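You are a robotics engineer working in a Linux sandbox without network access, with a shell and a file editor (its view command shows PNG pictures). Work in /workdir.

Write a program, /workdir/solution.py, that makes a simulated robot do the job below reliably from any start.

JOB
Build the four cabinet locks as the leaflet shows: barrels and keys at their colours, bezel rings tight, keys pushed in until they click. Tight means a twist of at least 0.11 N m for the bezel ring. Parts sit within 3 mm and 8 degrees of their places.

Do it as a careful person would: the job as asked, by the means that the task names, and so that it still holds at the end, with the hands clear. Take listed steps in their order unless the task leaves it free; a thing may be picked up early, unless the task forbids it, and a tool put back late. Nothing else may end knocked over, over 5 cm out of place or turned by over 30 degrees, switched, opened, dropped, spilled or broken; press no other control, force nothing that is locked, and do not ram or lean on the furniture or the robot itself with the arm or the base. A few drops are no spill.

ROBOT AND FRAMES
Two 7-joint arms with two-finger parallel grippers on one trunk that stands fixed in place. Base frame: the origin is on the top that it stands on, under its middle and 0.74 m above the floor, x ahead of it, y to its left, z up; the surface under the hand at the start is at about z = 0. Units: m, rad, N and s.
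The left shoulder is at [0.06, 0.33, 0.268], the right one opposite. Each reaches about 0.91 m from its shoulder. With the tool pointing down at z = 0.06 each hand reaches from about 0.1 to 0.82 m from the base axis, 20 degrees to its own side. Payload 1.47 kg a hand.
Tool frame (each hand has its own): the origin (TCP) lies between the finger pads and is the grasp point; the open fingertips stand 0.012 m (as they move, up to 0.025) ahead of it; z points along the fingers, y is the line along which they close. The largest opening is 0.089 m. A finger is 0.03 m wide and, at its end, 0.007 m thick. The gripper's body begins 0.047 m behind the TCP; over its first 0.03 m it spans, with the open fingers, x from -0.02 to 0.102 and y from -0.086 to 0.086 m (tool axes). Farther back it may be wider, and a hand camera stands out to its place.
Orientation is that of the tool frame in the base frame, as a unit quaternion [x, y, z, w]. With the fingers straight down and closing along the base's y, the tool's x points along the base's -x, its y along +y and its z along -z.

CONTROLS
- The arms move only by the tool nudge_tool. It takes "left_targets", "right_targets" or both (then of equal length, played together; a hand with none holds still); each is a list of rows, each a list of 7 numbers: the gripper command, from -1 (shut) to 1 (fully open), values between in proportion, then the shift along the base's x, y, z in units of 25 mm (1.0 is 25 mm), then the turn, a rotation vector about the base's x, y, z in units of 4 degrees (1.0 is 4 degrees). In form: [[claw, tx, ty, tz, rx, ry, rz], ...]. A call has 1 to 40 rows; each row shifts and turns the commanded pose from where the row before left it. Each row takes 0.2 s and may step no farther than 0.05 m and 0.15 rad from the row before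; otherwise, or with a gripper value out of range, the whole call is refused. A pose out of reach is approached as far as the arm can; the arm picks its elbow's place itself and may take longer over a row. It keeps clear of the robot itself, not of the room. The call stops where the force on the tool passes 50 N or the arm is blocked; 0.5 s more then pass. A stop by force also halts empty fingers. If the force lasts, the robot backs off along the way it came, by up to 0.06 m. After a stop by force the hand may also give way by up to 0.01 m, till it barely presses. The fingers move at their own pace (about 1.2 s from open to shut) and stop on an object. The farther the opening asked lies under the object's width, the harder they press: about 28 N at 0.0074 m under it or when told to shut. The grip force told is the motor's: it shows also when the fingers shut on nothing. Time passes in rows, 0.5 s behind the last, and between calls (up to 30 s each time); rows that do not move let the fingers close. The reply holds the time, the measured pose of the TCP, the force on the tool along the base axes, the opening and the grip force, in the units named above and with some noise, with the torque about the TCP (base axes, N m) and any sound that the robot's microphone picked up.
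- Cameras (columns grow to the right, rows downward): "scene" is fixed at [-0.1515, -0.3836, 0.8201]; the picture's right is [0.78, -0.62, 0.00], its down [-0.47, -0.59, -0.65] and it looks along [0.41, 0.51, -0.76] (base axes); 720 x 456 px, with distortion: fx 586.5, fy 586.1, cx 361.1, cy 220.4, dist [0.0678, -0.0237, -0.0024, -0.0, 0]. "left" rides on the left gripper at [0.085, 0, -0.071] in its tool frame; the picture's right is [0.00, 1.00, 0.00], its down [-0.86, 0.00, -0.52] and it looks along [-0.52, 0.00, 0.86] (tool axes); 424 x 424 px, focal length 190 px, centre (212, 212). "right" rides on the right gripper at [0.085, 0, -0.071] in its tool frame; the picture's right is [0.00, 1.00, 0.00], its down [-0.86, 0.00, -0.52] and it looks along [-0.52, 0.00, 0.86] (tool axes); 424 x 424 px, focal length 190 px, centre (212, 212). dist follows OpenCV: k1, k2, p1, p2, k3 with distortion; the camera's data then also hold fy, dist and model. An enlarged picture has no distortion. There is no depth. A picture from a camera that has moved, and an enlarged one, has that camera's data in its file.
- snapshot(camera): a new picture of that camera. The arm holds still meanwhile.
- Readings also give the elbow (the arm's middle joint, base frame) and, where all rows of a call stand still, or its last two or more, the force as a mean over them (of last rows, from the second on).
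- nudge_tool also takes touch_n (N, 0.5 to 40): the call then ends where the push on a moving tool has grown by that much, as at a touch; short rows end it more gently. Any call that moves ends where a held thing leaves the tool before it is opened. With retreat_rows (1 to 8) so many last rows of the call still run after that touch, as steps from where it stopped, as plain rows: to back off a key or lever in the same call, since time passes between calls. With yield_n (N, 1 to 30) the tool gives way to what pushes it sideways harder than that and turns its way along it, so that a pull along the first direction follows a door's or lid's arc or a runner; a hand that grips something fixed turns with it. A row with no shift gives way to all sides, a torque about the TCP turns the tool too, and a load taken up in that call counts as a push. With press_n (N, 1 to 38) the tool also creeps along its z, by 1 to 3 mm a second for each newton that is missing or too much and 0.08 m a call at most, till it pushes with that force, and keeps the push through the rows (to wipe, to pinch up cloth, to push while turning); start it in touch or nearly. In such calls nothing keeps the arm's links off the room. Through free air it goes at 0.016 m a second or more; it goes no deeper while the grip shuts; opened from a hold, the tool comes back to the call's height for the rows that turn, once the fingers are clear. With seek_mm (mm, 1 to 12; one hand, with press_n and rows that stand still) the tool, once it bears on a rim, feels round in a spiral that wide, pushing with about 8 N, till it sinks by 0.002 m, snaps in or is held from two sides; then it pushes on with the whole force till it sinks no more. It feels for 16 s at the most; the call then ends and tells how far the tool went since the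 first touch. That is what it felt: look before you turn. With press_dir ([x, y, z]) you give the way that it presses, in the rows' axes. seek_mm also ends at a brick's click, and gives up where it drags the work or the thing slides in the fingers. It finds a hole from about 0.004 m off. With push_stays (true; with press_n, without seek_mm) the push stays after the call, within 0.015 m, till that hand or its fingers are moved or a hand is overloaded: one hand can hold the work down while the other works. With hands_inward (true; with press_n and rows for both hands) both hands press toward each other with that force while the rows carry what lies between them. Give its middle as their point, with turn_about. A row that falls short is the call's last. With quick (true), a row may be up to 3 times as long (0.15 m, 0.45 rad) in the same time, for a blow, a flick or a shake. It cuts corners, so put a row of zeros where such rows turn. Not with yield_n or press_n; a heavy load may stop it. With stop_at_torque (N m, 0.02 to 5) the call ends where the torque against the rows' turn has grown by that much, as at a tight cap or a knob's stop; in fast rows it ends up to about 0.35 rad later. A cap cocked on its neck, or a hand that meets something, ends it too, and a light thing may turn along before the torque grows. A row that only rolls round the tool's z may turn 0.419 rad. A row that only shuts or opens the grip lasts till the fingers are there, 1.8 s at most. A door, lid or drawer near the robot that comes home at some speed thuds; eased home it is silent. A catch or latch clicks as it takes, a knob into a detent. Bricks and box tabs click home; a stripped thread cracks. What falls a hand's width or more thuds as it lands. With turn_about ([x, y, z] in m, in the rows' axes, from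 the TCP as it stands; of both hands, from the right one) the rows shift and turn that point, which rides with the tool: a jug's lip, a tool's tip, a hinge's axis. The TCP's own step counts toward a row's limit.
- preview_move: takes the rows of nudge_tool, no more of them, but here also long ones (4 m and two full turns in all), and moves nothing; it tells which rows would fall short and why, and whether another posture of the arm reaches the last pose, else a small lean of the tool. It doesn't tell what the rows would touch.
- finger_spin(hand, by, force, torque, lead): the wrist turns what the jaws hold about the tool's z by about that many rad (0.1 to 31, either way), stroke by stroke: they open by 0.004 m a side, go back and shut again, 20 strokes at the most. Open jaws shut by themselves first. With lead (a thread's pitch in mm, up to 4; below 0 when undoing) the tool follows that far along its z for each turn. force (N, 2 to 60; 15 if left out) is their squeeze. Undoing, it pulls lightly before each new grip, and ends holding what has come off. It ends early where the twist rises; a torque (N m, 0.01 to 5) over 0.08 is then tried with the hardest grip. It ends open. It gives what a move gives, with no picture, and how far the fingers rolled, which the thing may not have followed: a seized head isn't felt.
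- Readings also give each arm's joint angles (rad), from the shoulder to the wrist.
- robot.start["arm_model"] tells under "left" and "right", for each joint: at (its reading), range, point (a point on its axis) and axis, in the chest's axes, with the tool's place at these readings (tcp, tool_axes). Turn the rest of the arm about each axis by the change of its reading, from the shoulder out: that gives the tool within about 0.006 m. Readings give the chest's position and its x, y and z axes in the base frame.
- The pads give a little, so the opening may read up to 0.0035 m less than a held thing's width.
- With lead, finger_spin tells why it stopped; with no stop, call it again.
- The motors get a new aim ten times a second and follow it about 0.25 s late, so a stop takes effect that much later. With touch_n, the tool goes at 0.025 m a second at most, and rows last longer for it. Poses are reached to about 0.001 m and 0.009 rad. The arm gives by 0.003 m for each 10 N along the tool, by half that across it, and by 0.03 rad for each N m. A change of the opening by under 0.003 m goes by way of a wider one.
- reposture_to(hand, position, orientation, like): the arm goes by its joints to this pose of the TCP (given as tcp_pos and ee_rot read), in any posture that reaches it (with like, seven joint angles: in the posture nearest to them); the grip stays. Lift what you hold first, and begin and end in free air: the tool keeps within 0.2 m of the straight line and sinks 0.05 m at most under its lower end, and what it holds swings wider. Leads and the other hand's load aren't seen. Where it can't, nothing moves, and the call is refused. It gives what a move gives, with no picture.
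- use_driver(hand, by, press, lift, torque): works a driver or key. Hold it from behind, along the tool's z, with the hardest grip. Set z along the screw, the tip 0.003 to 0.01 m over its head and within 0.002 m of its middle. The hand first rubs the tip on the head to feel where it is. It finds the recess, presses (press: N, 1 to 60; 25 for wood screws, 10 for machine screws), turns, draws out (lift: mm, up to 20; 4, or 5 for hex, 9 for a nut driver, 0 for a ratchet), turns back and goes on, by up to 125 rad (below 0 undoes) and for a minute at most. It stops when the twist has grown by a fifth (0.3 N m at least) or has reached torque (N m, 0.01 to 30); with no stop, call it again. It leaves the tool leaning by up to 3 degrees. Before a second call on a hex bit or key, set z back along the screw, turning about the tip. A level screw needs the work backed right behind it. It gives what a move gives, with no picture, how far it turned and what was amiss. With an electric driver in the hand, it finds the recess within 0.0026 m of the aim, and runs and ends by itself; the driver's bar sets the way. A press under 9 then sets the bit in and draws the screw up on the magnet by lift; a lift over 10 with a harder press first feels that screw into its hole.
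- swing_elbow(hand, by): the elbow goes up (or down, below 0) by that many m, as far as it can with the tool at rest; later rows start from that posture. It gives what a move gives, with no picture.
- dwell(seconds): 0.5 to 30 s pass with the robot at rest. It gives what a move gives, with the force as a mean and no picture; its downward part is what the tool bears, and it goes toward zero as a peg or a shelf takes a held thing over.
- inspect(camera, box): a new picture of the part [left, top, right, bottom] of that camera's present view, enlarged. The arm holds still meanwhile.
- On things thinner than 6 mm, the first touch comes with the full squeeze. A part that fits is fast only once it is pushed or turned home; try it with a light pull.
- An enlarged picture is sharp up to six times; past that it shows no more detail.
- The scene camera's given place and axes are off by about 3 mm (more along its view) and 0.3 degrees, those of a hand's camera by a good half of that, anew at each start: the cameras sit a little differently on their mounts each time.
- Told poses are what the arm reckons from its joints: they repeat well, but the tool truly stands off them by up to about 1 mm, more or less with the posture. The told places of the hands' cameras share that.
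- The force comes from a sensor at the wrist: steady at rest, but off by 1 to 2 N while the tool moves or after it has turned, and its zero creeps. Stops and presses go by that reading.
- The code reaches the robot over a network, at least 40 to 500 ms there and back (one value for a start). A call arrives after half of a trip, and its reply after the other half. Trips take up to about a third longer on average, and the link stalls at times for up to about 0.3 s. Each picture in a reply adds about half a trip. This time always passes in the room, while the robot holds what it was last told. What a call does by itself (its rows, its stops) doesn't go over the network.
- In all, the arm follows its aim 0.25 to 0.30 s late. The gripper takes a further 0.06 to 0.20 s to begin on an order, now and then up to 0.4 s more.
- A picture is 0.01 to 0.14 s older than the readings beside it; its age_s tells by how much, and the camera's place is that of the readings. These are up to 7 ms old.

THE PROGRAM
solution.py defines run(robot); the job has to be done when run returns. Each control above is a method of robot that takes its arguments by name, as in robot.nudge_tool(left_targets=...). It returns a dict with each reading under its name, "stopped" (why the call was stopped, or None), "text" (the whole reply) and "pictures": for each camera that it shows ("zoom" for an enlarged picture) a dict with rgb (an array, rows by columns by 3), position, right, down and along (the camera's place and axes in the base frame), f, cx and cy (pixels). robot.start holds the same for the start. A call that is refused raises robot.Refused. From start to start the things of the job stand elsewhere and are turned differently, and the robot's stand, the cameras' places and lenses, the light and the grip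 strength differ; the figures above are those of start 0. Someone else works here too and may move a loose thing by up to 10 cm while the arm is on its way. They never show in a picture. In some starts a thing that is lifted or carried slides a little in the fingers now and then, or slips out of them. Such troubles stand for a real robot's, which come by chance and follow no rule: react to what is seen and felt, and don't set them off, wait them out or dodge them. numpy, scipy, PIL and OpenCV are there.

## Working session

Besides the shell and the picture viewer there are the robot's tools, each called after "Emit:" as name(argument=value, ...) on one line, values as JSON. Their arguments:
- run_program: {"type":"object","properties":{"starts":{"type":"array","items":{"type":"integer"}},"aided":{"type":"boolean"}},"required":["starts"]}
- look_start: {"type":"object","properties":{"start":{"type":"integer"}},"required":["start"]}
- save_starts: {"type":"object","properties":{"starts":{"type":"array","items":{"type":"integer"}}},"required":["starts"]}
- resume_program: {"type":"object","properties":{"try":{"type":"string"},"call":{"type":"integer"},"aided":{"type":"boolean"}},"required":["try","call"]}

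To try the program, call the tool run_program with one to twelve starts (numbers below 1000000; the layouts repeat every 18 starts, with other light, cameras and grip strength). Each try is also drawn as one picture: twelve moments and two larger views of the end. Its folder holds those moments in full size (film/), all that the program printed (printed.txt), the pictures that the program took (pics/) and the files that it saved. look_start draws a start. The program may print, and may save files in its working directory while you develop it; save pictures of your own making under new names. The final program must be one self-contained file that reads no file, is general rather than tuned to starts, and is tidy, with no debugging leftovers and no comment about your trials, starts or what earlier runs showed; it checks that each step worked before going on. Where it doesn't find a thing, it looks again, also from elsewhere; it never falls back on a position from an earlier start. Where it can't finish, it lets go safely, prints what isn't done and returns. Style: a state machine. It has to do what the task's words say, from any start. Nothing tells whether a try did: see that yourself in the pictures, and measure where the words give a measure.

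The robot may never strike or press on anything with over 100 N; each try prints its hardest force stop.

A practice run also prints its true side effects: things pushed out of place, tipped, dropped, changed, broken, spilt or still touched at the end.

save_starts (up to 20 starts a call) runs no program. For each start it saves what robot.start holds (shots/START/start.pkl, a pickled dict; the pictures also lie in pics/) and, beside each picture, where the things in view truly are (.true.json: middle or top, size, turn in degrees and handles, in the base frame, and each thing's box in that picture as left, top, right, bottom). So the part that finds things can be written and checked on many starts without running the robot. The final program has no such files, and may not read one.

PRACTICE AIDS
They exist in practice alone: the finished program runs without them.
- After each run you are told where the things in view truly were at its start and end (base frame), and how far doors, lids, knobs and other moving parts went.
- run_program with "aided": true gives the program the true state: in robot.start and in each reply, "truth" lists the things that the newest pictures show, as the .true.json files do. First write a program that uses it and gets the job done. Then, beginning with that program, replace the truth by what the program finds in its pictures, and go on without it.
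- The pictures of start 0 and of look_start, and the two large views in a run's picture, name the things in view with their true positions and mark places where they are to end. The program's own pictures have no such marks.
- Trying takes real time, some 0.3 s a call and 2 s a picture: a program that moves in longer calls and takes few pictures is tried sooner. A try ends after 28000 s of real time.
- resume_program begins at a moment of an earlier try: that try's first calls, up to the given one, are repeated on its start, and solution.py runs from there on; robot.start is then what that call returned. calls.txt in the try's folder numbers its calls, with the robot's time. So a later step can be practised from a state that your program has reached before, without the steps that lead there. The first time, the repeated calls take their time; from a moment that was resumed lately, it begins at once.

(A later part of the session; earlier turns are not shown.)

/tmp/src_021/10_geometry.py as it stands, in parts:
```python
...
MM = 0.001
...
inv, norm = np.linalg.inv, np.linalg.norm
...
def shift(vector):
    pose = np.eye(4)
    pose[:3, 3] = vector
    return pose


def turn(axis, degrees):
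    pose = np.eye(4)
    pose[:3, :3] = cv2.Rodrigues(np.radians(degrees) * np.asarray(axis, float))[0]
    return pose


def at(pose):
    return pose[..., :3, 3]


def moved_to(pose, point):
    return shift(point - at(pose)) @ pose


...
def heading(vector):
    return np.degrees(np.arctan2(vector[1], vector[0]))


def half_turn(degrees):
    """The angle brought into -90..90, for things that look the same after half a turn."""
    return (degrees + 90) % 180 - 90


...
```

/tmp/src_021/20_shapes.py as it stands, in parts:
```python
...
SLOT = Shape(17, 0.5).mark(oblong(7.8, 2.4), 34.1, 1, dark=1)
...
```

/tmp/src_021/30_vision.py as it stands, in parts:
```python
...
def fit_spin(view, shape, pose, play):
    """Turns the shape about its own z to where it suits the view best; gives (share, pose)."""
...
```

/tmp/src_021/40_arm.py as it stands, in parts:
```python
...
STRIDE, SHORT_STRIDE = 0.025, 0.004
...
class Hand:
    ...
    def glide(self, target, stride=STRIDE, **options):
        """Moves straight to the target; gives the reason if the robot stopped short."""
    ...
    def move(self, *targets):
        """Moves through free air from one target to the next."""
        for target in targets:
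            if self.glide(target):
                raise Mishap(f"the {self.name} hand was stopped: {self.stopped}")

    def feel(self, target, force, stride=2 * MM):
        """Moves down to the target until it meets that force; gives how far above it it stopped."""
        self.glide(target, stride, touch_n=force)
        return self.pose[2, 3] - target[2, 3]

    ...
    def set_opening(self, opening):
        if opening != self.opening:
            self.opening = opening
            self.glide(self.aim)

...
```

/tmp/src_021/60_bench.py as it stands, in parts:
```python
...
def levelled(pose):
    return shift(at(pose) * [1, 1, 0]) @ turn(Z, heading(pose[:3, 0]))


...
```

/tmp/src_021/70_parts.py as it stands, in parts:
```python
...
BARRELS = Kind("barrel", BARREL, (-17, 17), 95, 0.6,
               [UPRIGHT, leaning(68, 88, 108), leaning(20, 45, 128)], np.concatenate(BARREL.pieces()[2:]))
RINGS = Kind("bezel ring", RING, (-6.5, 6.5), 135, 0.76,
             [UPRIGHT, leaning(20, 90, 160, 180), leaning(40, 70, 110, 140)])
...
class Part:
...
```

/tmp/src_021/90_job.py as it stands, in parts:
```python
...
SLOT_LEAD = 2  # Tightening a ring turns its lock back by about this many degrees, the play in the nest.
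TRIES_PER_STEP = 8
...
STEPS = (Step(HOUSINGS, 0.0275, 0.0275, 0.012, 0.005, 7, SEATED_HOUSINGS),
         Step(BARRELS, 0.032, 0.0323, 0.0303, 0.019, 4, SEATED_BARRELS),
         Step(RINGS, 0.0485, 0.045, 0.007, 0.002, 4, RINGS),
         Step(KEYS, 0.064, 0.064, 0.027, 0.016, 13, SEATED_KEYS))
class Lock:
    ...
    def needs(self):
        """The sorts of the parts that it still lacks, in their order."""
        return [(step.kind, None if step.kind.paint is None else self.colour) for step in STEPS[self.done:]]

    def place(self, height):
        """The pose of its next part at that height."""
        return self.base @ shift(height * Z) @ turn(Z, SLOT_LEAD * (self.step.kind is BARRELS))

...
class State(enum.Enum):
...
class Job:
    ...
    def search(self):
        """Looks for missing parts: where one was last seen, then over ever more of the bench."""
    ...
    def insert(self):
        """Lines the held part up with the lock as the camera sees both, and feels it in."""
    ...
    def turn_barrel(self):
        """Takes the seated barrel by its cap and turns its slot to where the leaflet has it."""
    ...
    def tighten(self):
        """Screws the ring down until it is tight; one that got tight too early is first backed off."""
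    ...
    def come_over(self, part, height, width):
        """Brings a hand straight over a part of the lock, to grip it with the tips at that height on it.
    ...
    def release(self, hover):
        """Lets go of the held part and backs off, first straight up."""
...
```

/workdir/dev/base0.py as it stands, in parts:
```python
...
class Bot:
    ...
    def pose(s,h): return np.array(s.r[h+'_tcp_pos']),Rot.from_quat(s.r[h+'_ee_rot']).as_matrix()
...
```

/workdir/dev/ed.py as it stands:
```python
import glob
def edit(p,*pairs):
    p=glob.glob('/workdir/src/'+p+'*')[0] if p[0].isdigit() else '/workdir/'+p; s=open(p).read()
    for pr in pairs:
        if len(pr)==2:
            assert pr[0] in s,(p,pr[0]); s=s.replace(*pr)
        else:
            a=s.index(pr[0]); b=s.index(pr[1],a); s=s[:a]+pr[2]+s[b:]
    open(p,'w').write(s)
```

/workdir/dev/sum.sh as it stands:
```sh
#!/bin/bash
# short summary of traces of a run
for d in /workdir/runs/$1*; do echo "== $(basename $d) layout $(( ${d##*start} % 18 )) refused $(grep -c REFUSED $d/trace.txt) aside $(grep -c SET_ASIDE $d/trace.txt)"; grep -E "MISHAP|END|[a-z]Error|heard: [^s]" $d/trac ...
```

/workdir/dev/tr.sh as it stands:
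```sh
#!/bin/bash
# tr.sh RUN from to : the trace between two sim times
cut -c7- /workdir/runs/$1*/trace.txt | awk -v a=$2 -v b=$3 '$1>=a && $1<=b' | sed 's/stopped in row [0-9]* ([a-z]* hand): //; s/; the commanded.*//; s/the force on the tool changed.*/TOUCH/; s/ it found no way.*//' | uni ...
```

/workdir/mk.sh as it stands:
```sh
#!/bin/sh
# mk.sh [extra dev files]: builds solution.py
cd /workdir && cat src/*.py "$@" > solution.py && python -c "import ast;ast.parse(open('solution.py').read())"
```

Emit:
run_program(starts=[92,95,97,99,102,103,105,107])

```text
start 92: the program ran to its end; ended at 1418 s after 779 calls; force stops 0; side effects: none; picture: runs/021_start92/film.png
truly, at the start (base frame, m): lock housing middle [0.357, 0.109, 0.018], turned -5.0 degrees; red barrel middle [0.336, -0.085, 0.017], turned 74.0 degrees; lock housing middle [0.153, 0.163, 0.018], turned 21.0 degrees; yellow barrel middle [0.21, -0.124, 0.025], turned 106.0 degrees; lock housing middle [0.328, 0.002, 0.013], turned 90.0 degrees; green barrel middle [0.384, -0.078, 0.017], turned -57.0 degrees; lock housing middle [0.127, -0.01, 0.018], turned 48.0 degrees; blue barrel middle [0.249, -0.157, 0.025], turned -90.0 degrees; bezel ring middle [0.065, 0.134, 0.007], turned 144.0 degrees; red key middle [0.249, -0.216, 0.033], turned -90.0 degrees; bezel ring middle [0.329, 0.248, 0.015], turned -40.0 degrees; yellow key middle [0.357, -0.216, 0.033], turned -90.0 degrees; bezel ring middle [0.272, 0.384, 0.007], turned 122.0 degrees; green key middle [0.195, -0.216, 0.033], turned -90.0 degrees; bezel ring middle [0.388, 0.306, 0.015], turned 160.0 degrees; blue key middle [0.303, -0.216, 0.033], turned -90.0 degrees
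truly, at the end (base frame, m): lock housing middle [0.246, 0.02, 0.028], turned 87.0 degrees; red barrel middle [0.246, 0.132, 0.032], turned 88.0 degrees; lock housing middle [0.246, 0.076, 0.028], turned -93.0 degrees; yellow barrel middle [0.246, 0.076, 0.032], turned 85.0 degrees; lock housing middle [0.246, 0.132, 0.028], turned 87.0 degrees; green barrel middle [0.246, 0.02, 0.032], turned 88.0 degrees; lock housing middle [0.246, -0.036, 0.028], turned 86.0 degrees; blue barrel middle [0.246, -0.037, 0.032], turned -91.0 degrees; bezel ring middle [0.246, 0.076, 0.045], turned 114.0 degrees; red key middle [0.246, 0.132, 0.049], turned -93.0 degrees; bezel ring middle [0.246, 0.132, 0.045], turned -76.0 degrees; yellow key middle [0.246, 0.076, 0.049], turned -96.0 degrees; bezel ring middle [0.246, -0.036, 0.045], turned 47.0 degrees; green key middle [0.247, 0.02, 0.049], turned -91.0 degrees; bezel ring middle [0.246, 0.02, 0.045], turned 118.0 degrees; blue key middle [0.246, -0.037, 0.049], turned -92.0 degrees

start 95: the program ran to its end; ended at 1461 s after 813 calls; force stops 0; side effects: none; picture: runs/021_start95/film.png
truly, at the start (base frame, m): lock housing middle [0.239, -0.07, 0.018], turned -46.0 degrees; red barrel middle [0.197, -0.157, 0.017], turned -70.0 degrees; lock housing middle [0.456, 0.317, 0.018], turned -37.0 degrees; yellow barrel middle [0.238, -0.237, 0.025], turned -25.0 degrees; lock housing middle [0.4, -0.009, 0.018], turned -168.0 degrees; green barrel middle [0.41, -0.187, 0.017], turned -160.0 degrees; blue barrel middle [0.309, -0.107, 0.027], turned 114.0 degrees; bezel ring middle [0.25, 0.241, 0.015], turned 80.0 degrees; red key middle [0.299, -0.316, 0.033], turned -90.0 degrees;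 bezel ring middle [0.351, 0.327, 0.007], turned 168.0 degrees; yellow key middle [0.407, -0.316, 0.033], turned -90.0 degrees; bezel ring middle [0.327, 0.177, 0.015], turned -70.0 degrees; green key middle [0.245, -0.316, 0.033], turned -90.0 degrees; bezel ring middle [0.559, 0.159, 0.007], turned -9.0 degrees; blue key middle [0.353, -0.316, 0.033], turned -90.0 degrees; cabinet lock leaflet middle [0.591, -0.12, 0.133], turned -87.0 degrees
truly, at the end (base frame, m): lock housing middle [0.296, 0.033, 0.028], turned -92.0 degrees; red barrel middle [0.296, 0.032, 0.032], turned -94.0 degrees; lock housing middle [0.296, -0.135, 0.028], turned -94.0 degrees; yellow barrel middle [0.296, -0.023, 0.032], turned -97.0 degrees; lock housing middle [0.296, -0.023, 0.028], turned -94.0 degrees; green barrel middle [0.296, -0.08, 0.032], turned -93.0 degrees; lock housing middle [0.296, -0.08, 0.028], turned -94.0 degrees; blue barrel middle [0.296, -0.136, 0.032], turned 88.0 degrees; bezel ring middle [0.296, -0.023, 0.045], turned 51.0 degrees; red key middle [0.297, 0.032, 0.049], turned -93.0 degrees; bezel ring middle [0.296, -0.135, 0.045], turned 91.0 degrees; yellow key middle [0.296, -0.023, 0.049], turned -97.0 degrees; bezel ring middle [0.296, 0.033, 0.045], turned -84.0 degrees; green key middle [0.297, -0.08, 0.049], turned -94.0 degrees; bezel ring middle [0.296, -0.08, 0.045], turned -56.0 degrees; blue key middle [0.296, -0.136, 0.049], turned -92.0 degrees

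start 97: the program ran to its end; ended at 1183 s after 731 calls; force stops 0; side effects: none; picture: runs/021_start97/film.png
truly, at the start (base frame, m): lock housing middle [0.449, -0.049, 0.018], turned -100.0 degrees; red barrel middle [0.32, -0.223, 0.027], turned -153.0 degrees; lock housing middle [0.076, -0.071, 0.018], turned -90.0 degrees; yellow barrel middle [0.245, -0.33, 0.025], turned -150.0 degrees; lock housing middle [0.485, 0.169, 0.018], turned -128.0 degrees; green barrel middle [0.456, -0.311, 0.017], turned -171.0 degrees; lock housing middle [0.296, -0.102, 0.028], turned 51.0 degrees; blue barrel middle [0.368, -0.202, 0.017], turned 80.0 degrees; red key middle [0.299, -0.366, 0.033], turned -90.0 degrees; yellow key middle [0.407, -0.366, 0.033], turned -90.0 degrees; bezel ring middle [0.38, -0.003, 0.007], turned 89.0 degrees; green key middle [0.245, -0.366, 0.033], turned -90.0 degrees; bezel ring middle [0.45, 0.015, 0.007], turned 101.0 degrees; blue key middle [0.353, -0.366, 0.033], turned -90.0 degrees; cabinet lock leaflet middle [0.593, -0.116, 0.133], turned -93.0 degrees
truly, at the end (base frame, m): lock housing middle [0.296, -0.074, 0.028], turned -94.0 degrees; red barrel middle [0.296, -0.019, 0.032], turned 90.0 degrees; lock housing middle [0.296, -0.13, 0.028], turned -94.0 degrees; yellow barrel middle [0.296, -0.074, 0.032], turned -94.0 degrees; lock housing middle [0.296, -0.186, 0.028], turned -94.0 degrees; green barrel middle [0.296, -0.129, 0.032], turned -95.0 degrees; lock housing middle [0.296, -0.018, 0.028], turned 86.0 degrees; blue barrel middle [0.296, -0.186, 0.032], turned 88.0 degrees; bezel ring middle [0.296, -0.186, 0.045], turned 62.0 degrees; red key middle [0.297, -0.019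, 0.049], turned -90.0 degrees; bezel ring middle [0.296, -0.13, 0.045], turned 72.0 degrees; yellow key middle [0.296, -0.074, 0.049], turned -94.0 degrees; bezel ring middle [0.296, -0.018, 0.045], turned 111.0 degrees; green key middle [0.297, -0.129, 0.049], turned -94.0 degrees; bezel ring middle [0.296, -0.074, 0.045], turned 88.0 degrees; blue key middle [0.296, -0.186, 0.049], turned -93.0 degrees

start 99: the program ran to its end; ended at 1329 s after 750 calls; force stops 0; side effects: none; picture: runs/021_start99/film.png
truly, at the start (base frame, m): lock housing middle [0.538, 0.144, 0.018], turned 154.0 degrees; red barrel middle [0.353, -0.257, 0.025], turned -90.0 degrees; lock housing middle [0.263, 0.09, 0.015], turned -136.0 degrees; yellow barrel middle [0.19, -0.09, 0.017], turned -21.0 degrees; lock housing middle [0.206, 0.053, 0.018], turned 175.0 degrees; green barrel middle [0.368, -0.202, 0.017], turned -179.0 degrees; lock housing middle [0.148, 0.044, 0.018], turned 150.0 degrees; blue barrel middle [0.196, -0.124, 0.017], turned -102.0 degrees; bezel ring middle [0.157, 0.225, 0.007], turned 50.0 degrees; red key middle [0.299, -0.316, 0.033], turned -90.0 degrees; bezel ring middle [0.264, 0.315, 0.007], turned -24.0 degrees; yellow key middle [0.407, -0.316, 0.033], turned -90.0 degrees; bezel ring middle [0.274, 0.191, 0.015], turned -140.0 degrees; green key middle [0.245, -0.316, 0.033], turned -90.0 degrees; bezel ring middle [0.339, 0.301, 0.007], turned 94.0 degrees; blue key middle [0.353, -0.316, 0.033], turned -90.0 degrees
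truly, at the end (base frame, m): lock housing middle [0.296, -0.136, 0.028], turned 86.0 degrees; red barrel middle [0.296, 0.032, 0.032], turned -91.0 degrees; lock housing middle [0.296, 0.032, 0.028], turned -92.0 degrees; yellow barrel middle [0.296, -0.025, 0.032], turned 90.0 degrees; lock housing middle [0.296, -0.024, 0.028], turned 87.0 degrees; green barrel middle [0.296, -0.08, 0.032], turned 86.0 degrees; lock housing middle [0.296, -0.08, 0.028], turned 87.0 degrees; blue barrel middle [0.296, -0.135, 0.032], turned -96.0 degrees; bezel ring middle [0.296, -0.024, 0.045], turned 34.0 degrees; red key middle [0.297, 0.032, 0.049], turned -90.0 degrees; bezel ring middle [0.296, -0.136, 0.045], turned -89.0 degrees; yellow key middle [0.297, -0.025, 0.049], turned -89.0 degrees; bezel ring middle [0.296, 0.032, 0.045], turned -161.0 degrees; green key middle [0.296, -0.08, 0.049], turned -95.0 degrees; bezel ring middle [0.296, -0.08, 0.045], turned 43.0 degrees; blue key middle [0.297, -0.136, 0.049], turned -96.0 degrees

start 102: the program ran to its end; ended at 1636 s after 826 calls; force stops 0; side effects: none; picture: runs/021_start102/film.png
truly, at the start (base frame, m): lock housing middle [0.354, 0.036, 0.018], turned 55.0 degrees; red barrel middle [0.336, -0.214, 0.025], turned -134.0 degrees; lock housing middle [0.078, 0.015, 0.018], turned 111.0 degrees; yellow barrel middle [0.219, -0.121, 0.017], turned 106.0 degrees; lock housing middle [0.078, 0.217, 0.018], turned -147.0 degrees; green barrel middle [0.373, -0.203, 0.025], turned -14.0 degrees; lock housing middle [0.153, -0.034, 0.018], turned -42.0 degrees; blue barrel middle [0.318, -0.152, 0.007], turned 0.0 degrees; bezel ring middle [0.14, 0.1, 0.007], turned -26.0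 degrees; red key middle [0.299, -0.266, 0.033], turned -90.0 degrees; bezel ring middle [0.395, 0.246, 0.015], turned 116.0 degrees; yellow key middle [0.407, -0.266, 0.033], turned -90.0 degrees; bezel ring middle [0.422, 0.103, 0.007], turned 134.0 degrees; green key middle [0.245, -0.266, 0.033], turned -90.0 degrees; bezel ring middle [0.416, 0.186, 0.015], turned 14.0 degrees; blue key middle [0.353, -0.266, 0.033], turned -90.0 degrees
truly, at the end (base frame, m): lock housing middle [0.296, 0.082, 0.028], turned 86.0 degrees; red barrel middle [0.296, 0.082, 0.032], turned -92.0 degrees; lock housing middle [0.296, -0.03, 0.028], turned 87.0 degrees; yellow barrel middle [0.296, 0.026, 0.032], turned 89.0 degrees; lock housing middle [0.296, -0.086, 0.028], turned -93.0 degrees; green barrel middle [0.296, -0.03, 0.032], turned -88.0 degrees; lock housing middle [0.296, 0.026, 0.028], turned -92.0 degrees; blue barrel middle [0.296, -0.086, 0.032], turned 92.0 degrees; bezel ring middle [0.296, 0.026, 0.045], turned -57.0 degrees; red key middle [0.296, 0.082, 0.049], turned 89.0 degrees; bezel ring middle [0.296, -0.086, 0.045], turned 64.0 degrees; yellow key middle [0.297, 0.026, 0.049], turned -91.0 degrees; bezel ring middle [0.296, 0.082, 0.045], turned 134.0 degrees; green key middle [0.297, -0.03, 0.049], turned -88.0 degrees; bezel ring middle [0.296, -0.03, 0.045], turned -19.0 degrees; blue key middle [0.297, -0.086, 0.049], turned -88.0 degrees

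start 103: the program ran to its end; ended at 1233 s after 764 calls; force stops 0; side effects: none; picture: runs/021_start103/film.png
truly, at the start (base frame, m): lock housing middle [0.356, 0.344, 0.026], turned -61.0 degrees; red barrel middle [0.267, -0.141, 0.025], turned 71.0 degrees; lock housing middle [0.149, 0.035, 0.018], turned -147.0 degrees; yellow barrel middle [0.228, -0.129, 0.025], turned -138.0 degrees; lock housing middle [0.435, 0.066, 0.018], turned 164.0 degrees; green barrel middle [0.365, -0.187, 0.025], turned 135.0 degrees; lock housing middle [0.204, 0.019, 0.018], turned -133.0 degrees; blue barrel middle [0.302, -0.064, 0.027], turned 52.0 degrees; red key middle [0.299, -0.216, 0.033], turned -90.0 degrees; bezel ring middle [0.282, 0.225, 0.015], turned 131.0 degrees; yellow key middle [0.407, -0.216, 0.033], turned -90.0 degrees; bezel ring middle [0.391, 0.21, 0.012], turned -89.0 degrees; green key middle [0.245, -0.216, 0.033], turned -90.0 degrees; bezel ring middle [0.511, 0.316, 0.007], turned -92.0 degrees; blue key middle [0.353, -0.216, 0.033], turned -90.0 degrees; cabinet lock leaflet middle [0.604, 0.03, 0.133], turned -90.0 degrees
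truly, at the end (base frame, m): lock housing middle [0.296, -0.036, 0.028], turned -93.0 degrees; red barrel middle [0.296, 0.132, 0.032], turned 90.0 degrees; lock housing middle [0.296, 0.02, 0.028], turned -92.0 degrees; yellow barrel middle [0.296, 0.077, 0.032], turned -89.0 degrees; lock housing middle [0.296, 0.076, 0.028], turned -94.0 degrees; green barrel middle [0.296, 0.02, 0.032], turned 91.0 degrees; lock housing middle [0.296, 0.132, 0.028], turned -93.0 degrees; blue barrel middle [0.296, -0.035, 0.032], turned 89.0 degrees; bezel ring middle [0.296, 0.02, 0.045], turned 85.0 degrees; red key middle [0.297, 0.132, 0.049], turned -91.0 degrees; bezel ring middle [0.296, 0.132, 0.045], turned 135.0 degrees; yellow key middle [0.297, 0.077, 0.049], turned -90.0 degrees; bezel ring middle [0.296, 0.076, 0.045], turned -72.0 degrees; green key middle [0.296, 0.02, 0.049], turned -88.0 degrees; bezel ring middle [0.296, -0.036, 0.045], turned 167.0 degrees; blue key middle [0.297, -0.035, 0.049], turned -91.0 degrees

start 105: the program ran to its end; ended at 1376 s after 740 calls; force stops 0; side effects: none; picture: runs/021_start105/film.png
truly, at the start (base frame, m): lock housing middle [0.341, 0.12, 0.018], turned 43.0 degrees; red barrel middle [0.353, -0.104, 0.017], turned -171.0 degrees; lock housing middle [0.308, 0.371, 0.018], turned 176.0 degrees; yellow barrel middle [0.083, -0.217, 0.017], turned 42.0 degrees; lock housing middle [0.021, 0.224, 0.018], turned -111.0 degrees; green barrel middle [0.405, -0.161, 0.017], turned 164.0 degrees; lock housing middle [0.351, 0.059, 0.018], turned 67.0 degrees; blue barrel middle [0.271, -0.211, 0.025], turned -63.0 degrees; bezel ring middle [0.148, 0.183, 0.011], turned -63.0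 degrees; red key middle [0.249, -0.266, 0.033], turned -90.0 degrees; bezel ring middle [0.211, 0.207, 0.015], turned 67.0 degrees; yellow key middle [0.357, -0.266, 0.033], turned -90.0 degrees; bezel ring middle [0.43, 0.302, 0.007], turned -22.0 degrees; green key middle [0.195, -0.266, 0.033], turned -90.0 degrees; bezel ring middle [0.375, 0.304, 0.012], turned -20.0 degrees; blue key middle [0.303, -0.266, 0.033], turned -90.0 degrees
truly, at the end (base frame, m): lock housing middle [0.246, 0.082, 0.028], turned -92.0 degrees; red barrel middle [0.246, 0.082, 0.032], turned -97.0 degrees; lock housing middle [0.246, -0.085, 0.028], turned 86.0 degrees; yellow barrel middle [0.246, 0.027, 0.032], turned -94.0 degrees; lock housing middle [0.246, -0.03, 0.028], turned -94.0 degrees; green barrel middle [0.246, -0.03, 0.032], turned -92.0 degrees; lock housing middle [0.246, 0.027, 0.028], turned 86.0 degrees; blue barrel middle [0.246, -0.085, 0.032], turned -88.0 degrees; bezel ring middle [0.246, 0.027, 0.045], turned 169.0 degrees; red key middle [0.246, 0.082, 0.049], turned -96.0 degrees; bezel ring middle [0.246, 0.082, 0.045], turned 68.0 degrees; yellow key middle [0.247, 0.027, 0.049], turned -94.0 degrees; bezel ring middle [0.246, -0.085, 0.045], turned -92.0 degrees; green key middle [0.247, -0.03, 0.049], turned -92.0 degrees; bezel ring middle [0.246, -0.03, 0.045], turned -173.0 degrees; blue key middle [0.247, -0.085, 0.049], turned -88.0 degrees

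start 107: the program ran to its end; ended at 1473 s after 748 calls; force stops 0; side effects: none; picture: runs/021_start107/film.png
truly, at the start (base frame, m): lock housing middle [0.305, 0.048, 0.028], turned 25.0 degrees; red barrel middle [0.398, 0.016, 0.017], turned -100.0 degrees; lock housing middle [0.431, 0.393, 0.018], turned 4.0 degrees; yellow barrel middle [0.207, -0.096, 0.017], turned -157.0 degrees; lock housing middle [0.399, 0.263, 0.026], turned -95.0 degrees; green barrel middle [0.397, -0.055, 0.017], turned 162.0 degrees; lock housing middle [0.171, -0.018, 0.018], turned 140.0 degrees; blue barrel middle [0.268, -0.151, 0.025], turned -168.0 degrees; bezel ring middle [0.123, 0.261, 0.007], turned -111.0 degrees; red key middle [0.299, -0.216, 0.033], turned -90.0 degrees; bezel ring middle [0.318, 0.262, 0.015], turned -96.0 degrees; yellow key middle [0.407, -0.216, 0.033], turned -90.0 degrees; bezel ring middle [0.333, 0.315, 0.015], turned -90.0 degrees; green key middle [0.245, -0.216, 0.033], turned -90.0 degrees; bezel ring middle [0.442, 0.142, 0.007], turned 152.0 degrees; blue key middle [0.353, -0.216, 0.033], turned -90.0 degrees
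truly, at the end (base frame, m): lock housing middle [0.296, 0.132, 0.028], turned 88.0 degrees; red barrel middle [0.296, 0.132, 0.032], turned -94.0 degrees; lock housing middle [0.296, -0.036, 0.028], turned 86.0 degrees; yellow barrel middle [0.296, 0.076, 0.032], turned -92.0 degrees; lock housing middle [0.296, 0.02, 0.028], turned -94.0 degrees; green barrel middle [0.296, 0.019, 0.032], turned 87.0 degrees; lock housing middle [0.296, 0.076, 0.028], turned -94.0 degrees; blue barrel middle [0.296, -0.036, 0.032], turned -89.0 degrees; bezel ring middle [0.296, -0.036, 0.045], turned -56.0 degrees; red key middle [0.297, 0.132, 0.049], turned -94.0 degrees; bezel ring middle [0.296, 0.132, 0.045], turned -117.0 degrees; yellow key middle [0.296, 0.076, 0.049], turned -92.0 degrees; bezel ring middle [0.296, 0.02, 0.045], turned -133.0 degrees; green key middle [0.297, 0.019, 0.049], turned -93.0 degrees; bezel ring middle [0.296, 0.076, 0.045], turned 132.0 degrees; blue key middle [0.297, -0.036, 0.049], turned -90.0 degrees
```

```bash
cd /workdir && dev/sum.sh 021
```

```text
== 021_start102 layout 12 refused 2 aside 3
 1  1635 END mishaps 0 cpu 98 MB 281 [4, 4, 4, 4]
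== 021_start103 layout 13 refused 0 aside 1
 1  1233 END mishaps 0 cpu 75 MB 284 [4, 4, 4, 4]
== 021_start105 layout 15 refused 2 aside 0
 1  1376 END mishaps 0 cpu 80 MB 275 [4, 4, 4, 4]
== 021_start107 layout 17 refused 0 aside 0
 1  1472 END mishaps 0 cpu 70 MB 278 [4, 4, 4, 4]
== 021_start92 layout 2 refused 1 aside 1
 1   328 MISHAP the right hand was stopped: the held thing left the tool
 1  1417 END mishaps 1 cpu 123 MB 282 [4, 4, 4, 4]
== 021_start95 layout 5 refused 0 aside 1
 1  1140 MISHAP the fingers missed the bezel ring
 1  1460 END mishaps 1 cpu 71 MB 279 [4, 4, 4, 4]
== 021_start97 layout 7 refused 0 aside 0
 1  1183 END mishaps 0 cpu 69 MB 282 [4, 4, 4, 4]
== 021_start99 layout 9 refused 2 aside 1
 1  1329 END mishaps 0 cpu 127 MB 281 [4, 4, 4, 4]
```

```bash
cd /workdir && cat > /tmp/f6.py <<'EOF'
import re,numpy as np
T={92:[-2,-5,-2,-1],95:[-4,-7,-3,-2],97:[0,-4,-5,-2],99:[-1,0,-4,-6],102:[-2,-1,2,2],103:[0,1,1,-1],105:[-7,-4,-2,2],107:[-4,-2,-3,1]}
Hs={92:[-3,-3,-3,-4],95:[-2,-4,-4,-4],97:[-4,-4,-4,-4],99:[-2,-3,-3,-4],102:[-4,-2,-3,-3],103:[-3,-4,-2,-3],105:[-2,-4,-4,-4],107:[-2,-4,-4,-4]}
C=['red','yellow','green','blue']
for n in T:
    st=None; D={c:dict(b=[],h=None,k=None,off=None) for c in C}
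    for l in open(f'runs/021_start{n}/trace.txt'):
        m=re.search(r'^\s*\d+\s+\d+ ([A-Z_]+) #\d+ (\w+) (.*)',l)
        if m: st,col,part=m.groups()
        m=re.search(r'fit_spin (\S+) yaw (\S+)',l)
        if m and st=='CHECK': D[col]['b'].append(float(m[2]))
        if m and st=='INSERT' and 'key' in part: D[col]['k']=float(m[2])
        if m and st=='INSERT' and 'housing' in part: D[col]['h']=(float(m[1]),float(m[2]))
        if 'feel' in l and st=='INSERT' and 'housing' in part: D[col]['off']=l[l.index('off'):l.index(' w ')]
    for i,c in enumerate(C):
        d=D[c]; print(n,c[0],'slot',d['b'][1::2],'key',d['k'],'true',T[n][i],'delta %.1f'%(d['k']-d['b'][-1]),'h_before %.1f'%(Hs[n][i]-d['k']+d['b'][-1]),d['h'],d['off'])
EOF
python /tmp/f6.py
```

```text
92 r slot [-6.3, 2.4] key -2.8 true -2 delta -5.2 h_before 2.2 (0.46, 4.6) off [0.6, -0.1] F [-0.1, 0.0, 0.7]
92 y slot [-0.4] key -5.4 true -5 delta -5.0 h_before 2.0 (0.64, -0.3) off [0.0, 0.1] F [-0.9, -2.5, 4.9]
92 g slot [2.8] key -1.3 true -2 delta -4.1 h_before 1.1 (0.76, 0.5) off [-0.2, 0.0] F [-0.5, -0.6, 0.4]
92 b slot [10.6, 1.7] key -1.5 true -1 delta -3.2 h_before -0.8 (0.78, -0.1) off [-0.1, 0.0] F [-0.1, -0.2, 0.2]
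95 r slot [-2.1, 0.9] key -3.2 true -4 delta -4.1 h_before 2.1 (0.72, -8.3) off [0.1, 0.0] F [-0.2, -0.1, 0.6]
95 y slot [5.3, 1.5] key -6.9 true -7 delta -8.4 h_before 4.4 (0.71, -0.8) off [0.1, 0.2] F [-0.2, -0.3, 0.5]
95 g slot [1.4] key -3.1 true -3 delta -4.5 h_before 0.5 (0.74, -2.3) off [-0.1, 0.4] F [-0.1, -0.2, 0.7]
95 b slot [7.2, 1.3] key -2.1 true -2 delta -3.4 h_before -0.6 (0.77, 0.8) off [0.2, 0.3] F [-1.2, 2.2, 4.1]
97 r slot [3.4] key -0.3 true 0 delta -3.7 h_before -0.3 (0.37, 9.8) off [0.7, 0.4] F [0.0, -0.3, 0.5]
97 y slot [5.5, 2.2] key -3.5 true -4 delta -5.7 h_before 1.7 (0.75, -8.5) off [-0.2, 0.3] F [-0.5, -0.5, 0.0]
97 g slot [12.6, 2.0] key -5.3 true -5 delta -7.3 h_before 3.3 (0.46, -4.9) off [-0.1, -0.6] F [0.3, -0.4, 0.8]
97 b slot [0.9] key -3.2 true -2 delta -4.1 h_before 0.1 (0.41, -0.7) off [-0.0, -0.3] F [-1.4, 2.4, 5.6]
99 r slot [1.9] key 0.2 true -1 delta -1.7 h_before -0.3 (0.58, 3.8) off [0.0, 0.5] F [-1.2, -1.5, 5.2]
99 y slot [6.4, 1.9] key 1.2 true 0 delta -0.7 h_before -2.3 (0.75, 0.6) off [-0.4, -0.3] F [-0.7, -0.4, 0.3]
99 g slot [0.2] key -3.7 true -4 delta -3.9 h_before 0.9 (0.48, 0.6) off [-0.1, 0.6] F [-0.3, -0.2, 0.4]
99 b slot [2.0] key -6.3 true -6 delta -8.3 h_before 4.3 (0.6, 0.3) off [0.2, 0.0] F [-0.7, 1.6, 3.1]
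102 r slot [1.8] key -1.6 true -2 delta -3.4 h_before -0.6 (0.33, 45.6) off [0.5, 0.8] F [-0.3, -0.3, 0.3]
102 y slot [-6.6, 1.8] key -1.4 true -1 delta -3.2 h_before 1.2 (0.39, 28.9) off [0.1, 0.9] F [-1.1, -1.6, 5.6]
102 g slot [-0.4, 1.3] key 1.9 true 2 delta 0.6 h_before -3.6 (0.47, -5.7) off [0.5, -0.0] F [-1.3, -2.3, 5.4]
102 b slot [3.9] key 1.3 true 2 delta -2.6 h_before -0.4 (0.63, -0.4) off [0.1, 0.2] F [-0.2, 0.2, 0.5]
103 r slot [-0.3] key -0.3 true 0 delta 0.0 h_before -3.0 (0.51, 47.6) off [0.3, 0.1] F [0.1, 0.2, 0.5]
103 y slot [1.4] key 0.6 true 1 delta -0.8 h_before -3.2 (0.75, 0.3) off [-0.7, -0.5] F [-0.9, 0.2, 0.5]
103 g slot [7.9, 1.9] key 1.7 true 1 delta -0.2 h_before -1.8 (0.77, -2.2) off [0.1, -0.8] F [-0.1, 0.4, 0.5]
103 b slot [11.1, 2.1] key -0.9 true -1 delta -3.0 h_before 0.0 (0.82, 0.5) off [0.3, -0.0] F [-0.7, 0.5, 0.9]
105 r slot [1.0] key -6.3 true -7 delta -7.3 h_before 5.3 (0.51, 5.7) off [0.1, -0.6] F [-0.2, 0.2, 0.6]
105 y slot [4.3] key -3.5 true -4 delta -7.8 h_before 3.8 (0.72, 1.6) off [-0.3, -0.2] F [-0.3, 0.3, 0.6]
105 g slot [11.3, 2.3] key -2.1 true -2 delta -4.4 h_before 0.4 (0.74, -5.6) off [-0.0, 0.5] F [-0.2, 0.4, 0.8]
105 b slot [4.3] key 2.5 true 2 delta -1.8 h_before -2.2 (0.45, -2.9) off [0.6, -0.2] F [-0.4, 1.1, 4.1]
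107 r slot [0.2] key -3.8 true -4 delta -4.0 h_before 2.0 (0.74, 1.7) off [-0.3, -0.0] F [-0.1, 0.1, 0.3]
107 y slot [5.3, 1.8] key -2.4 true -2 delta -4.2 h_before 0.2 (0.74, 0.4) off [0.2, 0.4] F [-0.2, -0.2, 1.0]
107 g slot [5.2, 2.3] key -2.6 true -3 delta -4.9 h_before 0.9 (0.46, 0.7) off [0.1, -0.7] F [-1.0, 0.2, 0.3]
107 b slot [-1.6, 1.6] key 1.3 true 1 delta -0.3 h_before -3.7 (0.67, 0.5) off [-0.3, -0.3] F [0.0, 0.2, 0.4]
```

```bash
cd /workdir && cat > /tmp/ed3.py <<'EOF'
import sys; sys.path.insert(0,'/workdir/dev')
from ed import edit
edit('40',('max(norm(step[:3]) / stride, np.degrees(norm(step[3:])) / 6, 1)','max(norm(step[:3]), 0.24 * norm(step[3:]), stride) / stride'),
('"""The rows of a straight move."""','"""The rows of a straight move; with shorter strides it also turns more slowly."""'))
edit('90',('SLOT_LEAD = 2','TRIES_PER_STEP',''),
(' @ turn(Z, SLOT_LEAD * (self.step.kind is BARRELS))\n','''

    def slot(self, views, point):
        """The pose of its barrel, turned as the views show the slot near that point."""
        guess = moved_to(self.base, np.r_[point[:2], STEPS[1].end])
        return max((fit_spin(view, SLOT, guess, 0.8) for view in views), key=lambda found: found[0])[1]

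    def skew(self, views, point):
        """How far the slot is turned from where the leaflet has it."""
        return half_turn(heading((inv(self.base) @ self.slot(views, point))[:3, 0]))
'''),
('TURN_BARREL = enum','STRAIGHTEN = enum'),
('    def turn_barrel(self):','    def tighten(self):','''    def straighten(self):
        """Turns the slot straight: by the barrel's cap or, within the nest's play, by the tight ring."""
        lock, step = self.lock, self.lock.step
        height, width, most = (0, 0.0286, 6) if step.kind is RINGS else (0.0142, 0.0144, 90)
        part = Part(step.built, lock.needs()[0][1], lock.place(step.end))
        part, view, (hover, near, grasp) = self.come_over(part, height, width)
        hand, twist = self.hand, np.clip(lock.skew([view], at(part.pose)), -most, most)
        hand.set_opening(width + 3.6 * MM)
        hand.move(near @ turn(Z, -twist / 2))
        hand.feel(shift(-3 * MM * Z) @ grasp @ turn(Z, -twist / 2), 3, MM)
        hand.move(shift(1.2 * MM * Z) @ hand.aim)
        hand.set_opening(0)
        hand.glide(hand.aim @ turn(Z, twist), SHORT_STRIDE, stop_at_torque=0.08)
        self.release(hover @ turn(Z, twist / 2))
        return State.CHECK

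'''),
('''        elif step.kind is BARRELS:
''','        if remedy:','''        elif step.kind in SLOT_TOLERANCE and abs(lock.skew(views, at(seen.pose))) > lock.tolerance:
            remedy = State.STRAIGHTEN
'''),
('TRIES_PER_STEP = 8\n','SLOT_TOLERANCE = {BARRELS: 2, RINGS: 4}\nTRIES_PER_STEP = 8\n'),
('''self.failures < TRIES_PER_STEP)
''','''self.failures < TRIES_PER_STEP)
    tolerance = property(lambda self: SLOT_TOLERANCE[self.step.kind] + self.failures / 2)
'''),
('''            barrel = moved_to(seat, np.r_[at(below.pose)[:2], lock.stack[-2].pose[2, 3]])
            return levelled(fit_spin(view, SLOT, barrel, 0.8)[1]) @ shift(lock.step.seat * Z)
        return moved_to(seat,''','''            return levelled(lock.slot([view], at(below.pose))) @ shift(lock.step.seat * Z)
        return moved_to(lock.base,'''),
('''        seat = lock.place(lock.step.seat)
        if lock.step''','''        if lock.step'''))
EOF
python /tmp/ed3.py && ./mk.sh dev/trace.py; cat > dev/stats.py <<'EOF'
import re,sys,glob,collections,numpy as np
S=collections.defaultdict(list)
for d in sorted(sum((glob.glob(f'/workdir/runs/{r}*') for r in sys.argv[1:]),[])):
    st=part=None; n=0; ex=0; c=collections.Counter()
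    for l in open(d+'/trace.txt'):
        m=re.search(r'^\s*\d+\s+(\d+) ([A-Z_]+) #\d+ (\w+) (.*)',l)
        if m:
            if st=='INSERT' and n>1: print('  probes',d[-8:],t,part,n)
            t,st,col,part=m.groups(); n=0; c[st]+=1
        if ' feel ' in l: n+=1
        if 'examined' in l: ex+=1
        m=re.search(r'(sight|note|check) #\d+ .*?(nest|housing|barrel|ring|key) .* (\S+)$',l)
        if m: S[m[1]+' '+(st if m[1]=='sight' else '')+' '+m[2]].append(float(m[3]))
        m=re.search(r'load #\d+ \[(.*)\] swing (\S+)',l)
        if m and (np.linalg.norm(eval(m[1]))>2 or float(m[2])>4): print('  slid',d[-8:],t,st,part,m[1],m[2])
    print(d[-8:],'examined',ex,{k:c[k] for k in('STRAIGHTEN','PRESS_HOME','TIGHTEN','SET_ASIDE')})
print('; '.join(f'{k} {min(v):.2f}/{np.median(v):.2f}' for k,v in sorted(S.items())))
EOF
python dev/stats.py 021; dev/tr.sh 021_start92 315 480 | cut -c1-150 | head -40
```

```text
  probes start102 538 housing 2
start102 examined 19 {'STRAIGHTEN': 0, 'PRESS_HOME': 0, 'TIGHTEN': 4, 'SET_ASIDE': 3}
  probes start103 268 housing 6
start103 examined 17 {'STRAIGHTEN': 0, 'PRESS_HOME': 0, 'TIGHTEN': 4, 'SET_ASIDE': 1}
  probes start105 423 housing 2
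start105 examined 16 {'STRAIGHTEN': 0, 'PRESS_HOME': 1, 'TIGHTEN': 4, 'SET_ASIDE': 0}
  slid start107 1026 CARRY bezel ring -0.4, -0.0, 3.9 0.3
start107 examined 16 {'STRAIGHTEN': 0, 'PRESS_HOME': 0, 'TIGHTEN': 4, 'SET_ASIDE': 0}
  slid _start92 479 INSERT housing -0.5, 0.1, 4.5 0.1
_start92 examined 18 {'STRAIGHTEN': 0, 'PRESS_HOME': 0, 'TIGHTEN': 4, 'SET_ASIDE': 1}
  probes _start95 321 housing 3
  probes _start95 443 housing 3
_start95 examined 19 {'STRAIGHTEN': 0, 'PRESS_HOME': 0, 'TIGHTEN': 4, 'SET_ASIDE': 1}
  probes _start97 279 housing 3
_start97 examined 16 {'STRAIGHTEN': 0, 'PRESS_HOME': 0, 'TIGHTEN': 4, 'SET_ASIDE': 0}
_start99 examined 17 {'STRAIGHTEN': 0, 'PRESS_HOME': 0, 'TIGHTEN': 4, 'SET_ASIDE': 1}
check  barrel 0.68/0.77; check  housing 0.75/0.86; check  key 0.48/0.80; check  ring 0.82/0.89; note  barrel 0.58/0.79; note  housing 0.57/0.81; note  key 0.56/0.61; note  ring 0.83/0.89; sight INSERT barrel 0.61/0.78; sight INSERT housing 0.70/0.84; sight INSERT nest 0.83/0.86; sight INSERT ring 0.82/0.85; sight PICK barrel 0.62/0.79; sight PICK housing 0.72/0.80; sight PICK key 0.56/0.60; sight PICK ring 0.81/0.88; sight TIGHTEN ring 0.80/0.85; sight TURN_BARREL barrel 0.66/0.75
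  318   grasp right [334.9, 1.3, 32.0] tilt 154.4 yaw -2.6 held [1.4, -0.0, 19.6] tilt 105.0 yaw -0.0 q [0.68, 0.35, -0.0, 1.96, 0.31, 1.2, 0.56]
  320   sight #182 housing [-0.2, -0.2, -0.0] 0.82
  324   feel #184 left -0.1 off [-0.1, 0.1] F [-0.3, -0.2, 0.0] w 36.7
  326   shut 26.7 F [-0.3, 0.0, 0.3]
  328   ! 187 nudge_tool the held thing left the tool
  328 MISHAP the right hand was stopped: the held thing left the tool
  328 RECOVER #187 red housing
  343   note #196 housing [321.6, 6.2, 14.4] tilt 76.1 yaw -2.7 0.74
  343   examined #196 [330.7, 2.4, 20.0]
  343 SEARCH #196 red housing
  343 PICK #196 red housing
  348   grasp right [347.0, 5.0, 31.0] tilt 163.9 yaw -2.7 held [-19.9, 0.0, 23.0] tilt 120.0 yaw -0.0 q [0.72, 0.26, 0.02, 2.08, 0.23, 1.02, 0.65]
  350   sight #200 housing [-0.7, 0.4, 0.0] 0.74
  353   feel #202 left -0.0 off [0.2, -0.3] F [0.2, 0.0, 0.3] w 30.0
  355   shut 20.8 F [0.2, 0.1, 0.4]
  357 CARRY #205 red housing
  358   load #207 [1.3, -0.0, 0.7] swing 0.6 False
  358 SET_ASIDE #207 red housing
  360   load #209 [-0.3, -0.0, -0.1] swing 1.2 False
  360   REFUSED reposture_to
  374   ! 217 nudge_tool TOUCH
  374   feel #217 left 2.7 off [0.1, -0.3] F [-0.3, -0.2, 0.7] w 20.8
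  389   note #227 housing [170.6, 79.9, 17.5] tilt 0.0 yaw -105.0 0.76
  389   examined #227 [170.1, 79.7, 17.2]
  389 SEARCH #227 red housing
  389 PICK #227 red housing
  391   grasp left [170.6, 79.9, 44.5] tilt 180.0 yaw -0.0 held [0.0, 0.0, 27.0] tilt 180.0 yaw 105.0 q [1.12, -0.52, 0.04, 2.87, 0.02, 0.79, 1.14]
  392   sight #231 housing [-0.2, -0.0, -0.0] 0.85
  396   feel #233 left -0.9 off [-0.0, 0.4] F [-0.2, -0.2, -0.1] w 30.5
  398   shut 20.8 F [-0.2, -0.1, 0.4]
  400 CARRY #236 red housing
  401   fit_spin 0.86 yaw -77.5
  401   load #238 [0.4, -0.1, -0.1] swing 0.2 True
  405 INSERT #240 red housing
  406   fit_spin 0.46 yaw 4.6
  406   load #242 [0.2, -0.1, -0.1] swing 0.1 True
  408   sight #244 nest [-0.5, 0.2, 0.0] 0.85
  413   ! 246 nudge_tool TOUCH
  413   feel #246 left 3.2 off [0.6, -0.1] F [-0.1, 0.0, 0.7] w 20.8
  416 CHECK #249 red housing
```

```bash
cd /workdir && f(){ dev/tr.sh 021_start$1 $2 $3 | grep -v TOUCH | cut -c1-130; echo; }; f 103 250 325; f 95 312 345 | grep -E "spin|feel"; f 95 434 470| grep -E "spin|feel"; f 97 270 305| grep -E "spin|feel"; f 105 412 440| grep -E "spin|feel";  t=$(grep PRESS_HOME runs/021_start105/trace.txt | awk '{print $2}'); f 105 $((t-42)) $((t+32))
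```

```text
  256   note #177 blue barrel [301.9, -64.2, 27.0] tilt 0.0 yaw 87.1 0.79
  256   examined #177 [302.2, -64.5, 30.1]
  256 PICK #177 red housing
  258   grasp left [204.5, 19.3, 44.5] tilt 180.0 yaw -68.8 held [0.0, 0.0, 27.0] tilt 180.0 yaw 150.0 q [1.1, -0.24, 0.04, 2.65, 
  259   sight #181 housing [0.0, 0.5, 0.0] 0.80
  262   feel #183 left 0.2 off [0.1, -0.9] F [-0.1, 0.4, 0.1] w 30.0
  264   shut 21.1 F [0.0, 0.2, 0.7]
  266 CARRY #186 red housing
  267   fit_spin 0.61 yaw -41.0
  267   load #188 [-0.2, -0.1, -0.1] swing 0.4 True
  268 INSERT #190 red housing
  270   fit_spin 0.51 yaw 47.6
  270   load #192 [-0.3, -0.0, 0.3] swing 0.1 True
  271   sight #194 nest [-0.2, -0.0, 0.0] 0.89
  274   feel #196 left 11.7 off [-0.3, -0.6] F [-0.5, 0.3, 0.3] w 21.1
  278   feel #199 left 11.3 off [-0.4, -0.4] F [-0.6, 1.0, -0.5] w 21.1
  282   feel #202 left 11.2 off [-0.8, -0.4] F [-0.5, 0.2, 0.0] w 21.1
  286   feel #205 left 11.6 off [-0.6, -0.8] F [-0.7, 0.4, 0.3] w 21.1
  286   landed off [-0.1, -1.1, 0.4]
  290   feel #208 left 11.6 off [-0.8, -0.5] F [-0.4, 0.1, 0.7] w 21.1
  295   feel #211 left 2.6 off [0.3, 0.1] F [0.1, 0.2, 0.5] w 21.1
  298 CHECK #214 red housing
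  304   check #220 housing [-0.4, -0.5, 0.7] tilt 0.6 yaw -6.0 0.79
  304 PICK #220 yellow housing
  306   grasp left [434.7, 65.3, 44.5] tilt 180.0 yaw -112.1 held [0.0, 0.0, 27.0] tilt 180.0 yaw -0.0 q [0.65, 0.13, -0.04, 2.24,
  308   sight #225 housing [0.0, 0.5, 0.0] 0.74
  312   feel #227 left -1.2 off [-0.4, -0.7] F [-0.1, 0.3, 0.3] w 30.5
  313   shut 21.1 F [0.1, 0.0, 0.6]
  315 CARRY #230 yellow housing
  316   fit_spin 0.75 yaw 76.8
  316   load #232 [-0.2, -0.1, -0.3] swing 0.7 True
  320 INSERT #234 yellow housing
  321   fit_spin 0.75 yaw 0.3
  321   load #236 [-0.3, 0.0, 0.2] swing 0.1 True
  322   sight #238 nest [0.1, -0.0, -0.0] 0.90

  313   feel #186 left -0.8 off [-0.3, -0.1] F [-0.2, 0.0, -0.5] w 30.0
  319   fit_spin 0.71 yaw 42.6
  323   fit_spin 0.72 yaw -8.3
  329   feel #199 left 11.5 off [0.3, 0.4] F [0.1, -0.4, 0.4] w 21.3
  333   feel #202 left 12.0 off [0.0, 0.2] F [0.1, 0.2, 0.6] w 21.3
  338   feel #205 left 2.9 off [0.1, 0.0] F [-0.2, -0.1, 0.6] w 21.3
  434   feel #275 left -0.6 off [0.2, -0.1] F [0.0, 0.0, 0.3] w 30.5
  440   fit_spin 0.75 yaw -76.4
  445   fit_spin 0.74 yaw -2.3
  451   feel #288 left 11.5 off [0.0, -0.2] F [0.0, -0.1, 0.6] w 21.3
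  455   feel #291 left 12.2 off [0.2, 0.2] F [0.2, 0.1, 0.7] w 21.3
  460   feel #294 left 3.4 off [-0.1, 0.4] F [-0.1, -0.2, 0.7] w 21.3
  272   feel #185 left -0.4 off [-0.1, -0.8] F [0.1, -0.2, 0.2] w 30.5
  277   fit_spin 0.55 yaw -44.9
  280   fit_spin 0.37 yaw 9.8
  285   feel #198 left 11.0 off [0.6, 0.0] F [0.0, 0.2, 0.0] w 21.3
  288   feel #201 left 11.7 off [0.4, 0.1] F [0.0, 0.0, 0.5] w 21.3
  293   feel #204 left 2.8 off [0.7, 0.4] F [0.0, -0.3, 0.5] w 21.3
  414   feel #250 left 0.1 off [-0.3, 0.0] F [0.1, 0.1, 0.0] w 30.4
  419   fit_spin 0.83 yaw -15.0
  424   fit_spin 0.74 yaw -5.6
  430   feel #264 left 11.9 off [-0.1, -0.2] F [-0.2, 0.3, 0.7] w 21.3
  435   feel #267 left 3.4 off [-0.0, 0.5] F [-0.2, 0.4, 0.8] w 21.3
 1274   check #663 yellow key [0.2, 0.8, 0.2] tilt 2.2 yaw -3.6 0.85
 1274 PICK #663 green green key
 1277   grasp right [198.3, -265.6, 65.6] tilt 165.0 yaw -0.4 held [1.8, 0.0, 17.8] tilt 165.0 yaw -0.0 q [0.29, -0.81, 0.0, 2.94,
 1279   sight #668 green key [-0.6, 0.3, 0.0] 0.64
 1283   feel #670 left -0.2 off [-0.3, -0.3] F [0.2, 0.1, -0.6] w 14.7
 1284   shut 6.3 F [0.4, -1.5, -0.6]
 1287 CARRY #673 green green key
 1288   load #675 [0.1, 0.2, -0.2] swing 0.2 True
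 1291 INSERT #677 green green key
 1293   load #679 [0.1, 0.0, -0.2] swing 0.2 True
 1294   sight #681 bezel ring [0.2, -0.3, 0.0] 0.88
 1294   fit_spin 0.75 yaw -2.1
 1301   feel #683 left 1.7 off [0.9, 0.4] F [-0.1, -0.2, 2.8] w 6.3
 1304 CHECK #686 green green key
 1312   check #692 green key [0.2, -0.4, 1.9] tilt 3.9 yaw -1.6 0.83
 1312 PRESS_HOME #692 green green key
 1315   shut 0.0 F [0.0, 0.1, 0.2]
 1320   ! 697 nudge_tool None heard: snap
 1320   feel #697 left 2.5 off [0.7, 1.1] F [0.0, -0.4, 5.4] w 0.0
 1324 CHECK #700 green green key
 1332   check #707 green key [0.3, -0.6, -0.3] tilt 3.9 yaw -1.9 0.84
 1332 PICK #707 blue blue key
 1335   grasp right [303.6, -265.6, 66.0] tilt 180.0 yaw -0.1 held [0.0, 0.0, 18.0] tilt 180.0 yaw -0.0 q [0.25, -0.68, 0.0, 2.91,
 1337   sight #712 blue key [-0.6, 0.3, 0.0] 0.60
 1341   feel #714 left -1.0 off [0.2, 0.6] F [-0.2, 0.0, 0.5] w 14.7
 1343   shut 6.3 F [0.5, -3.2, 0.3]
```

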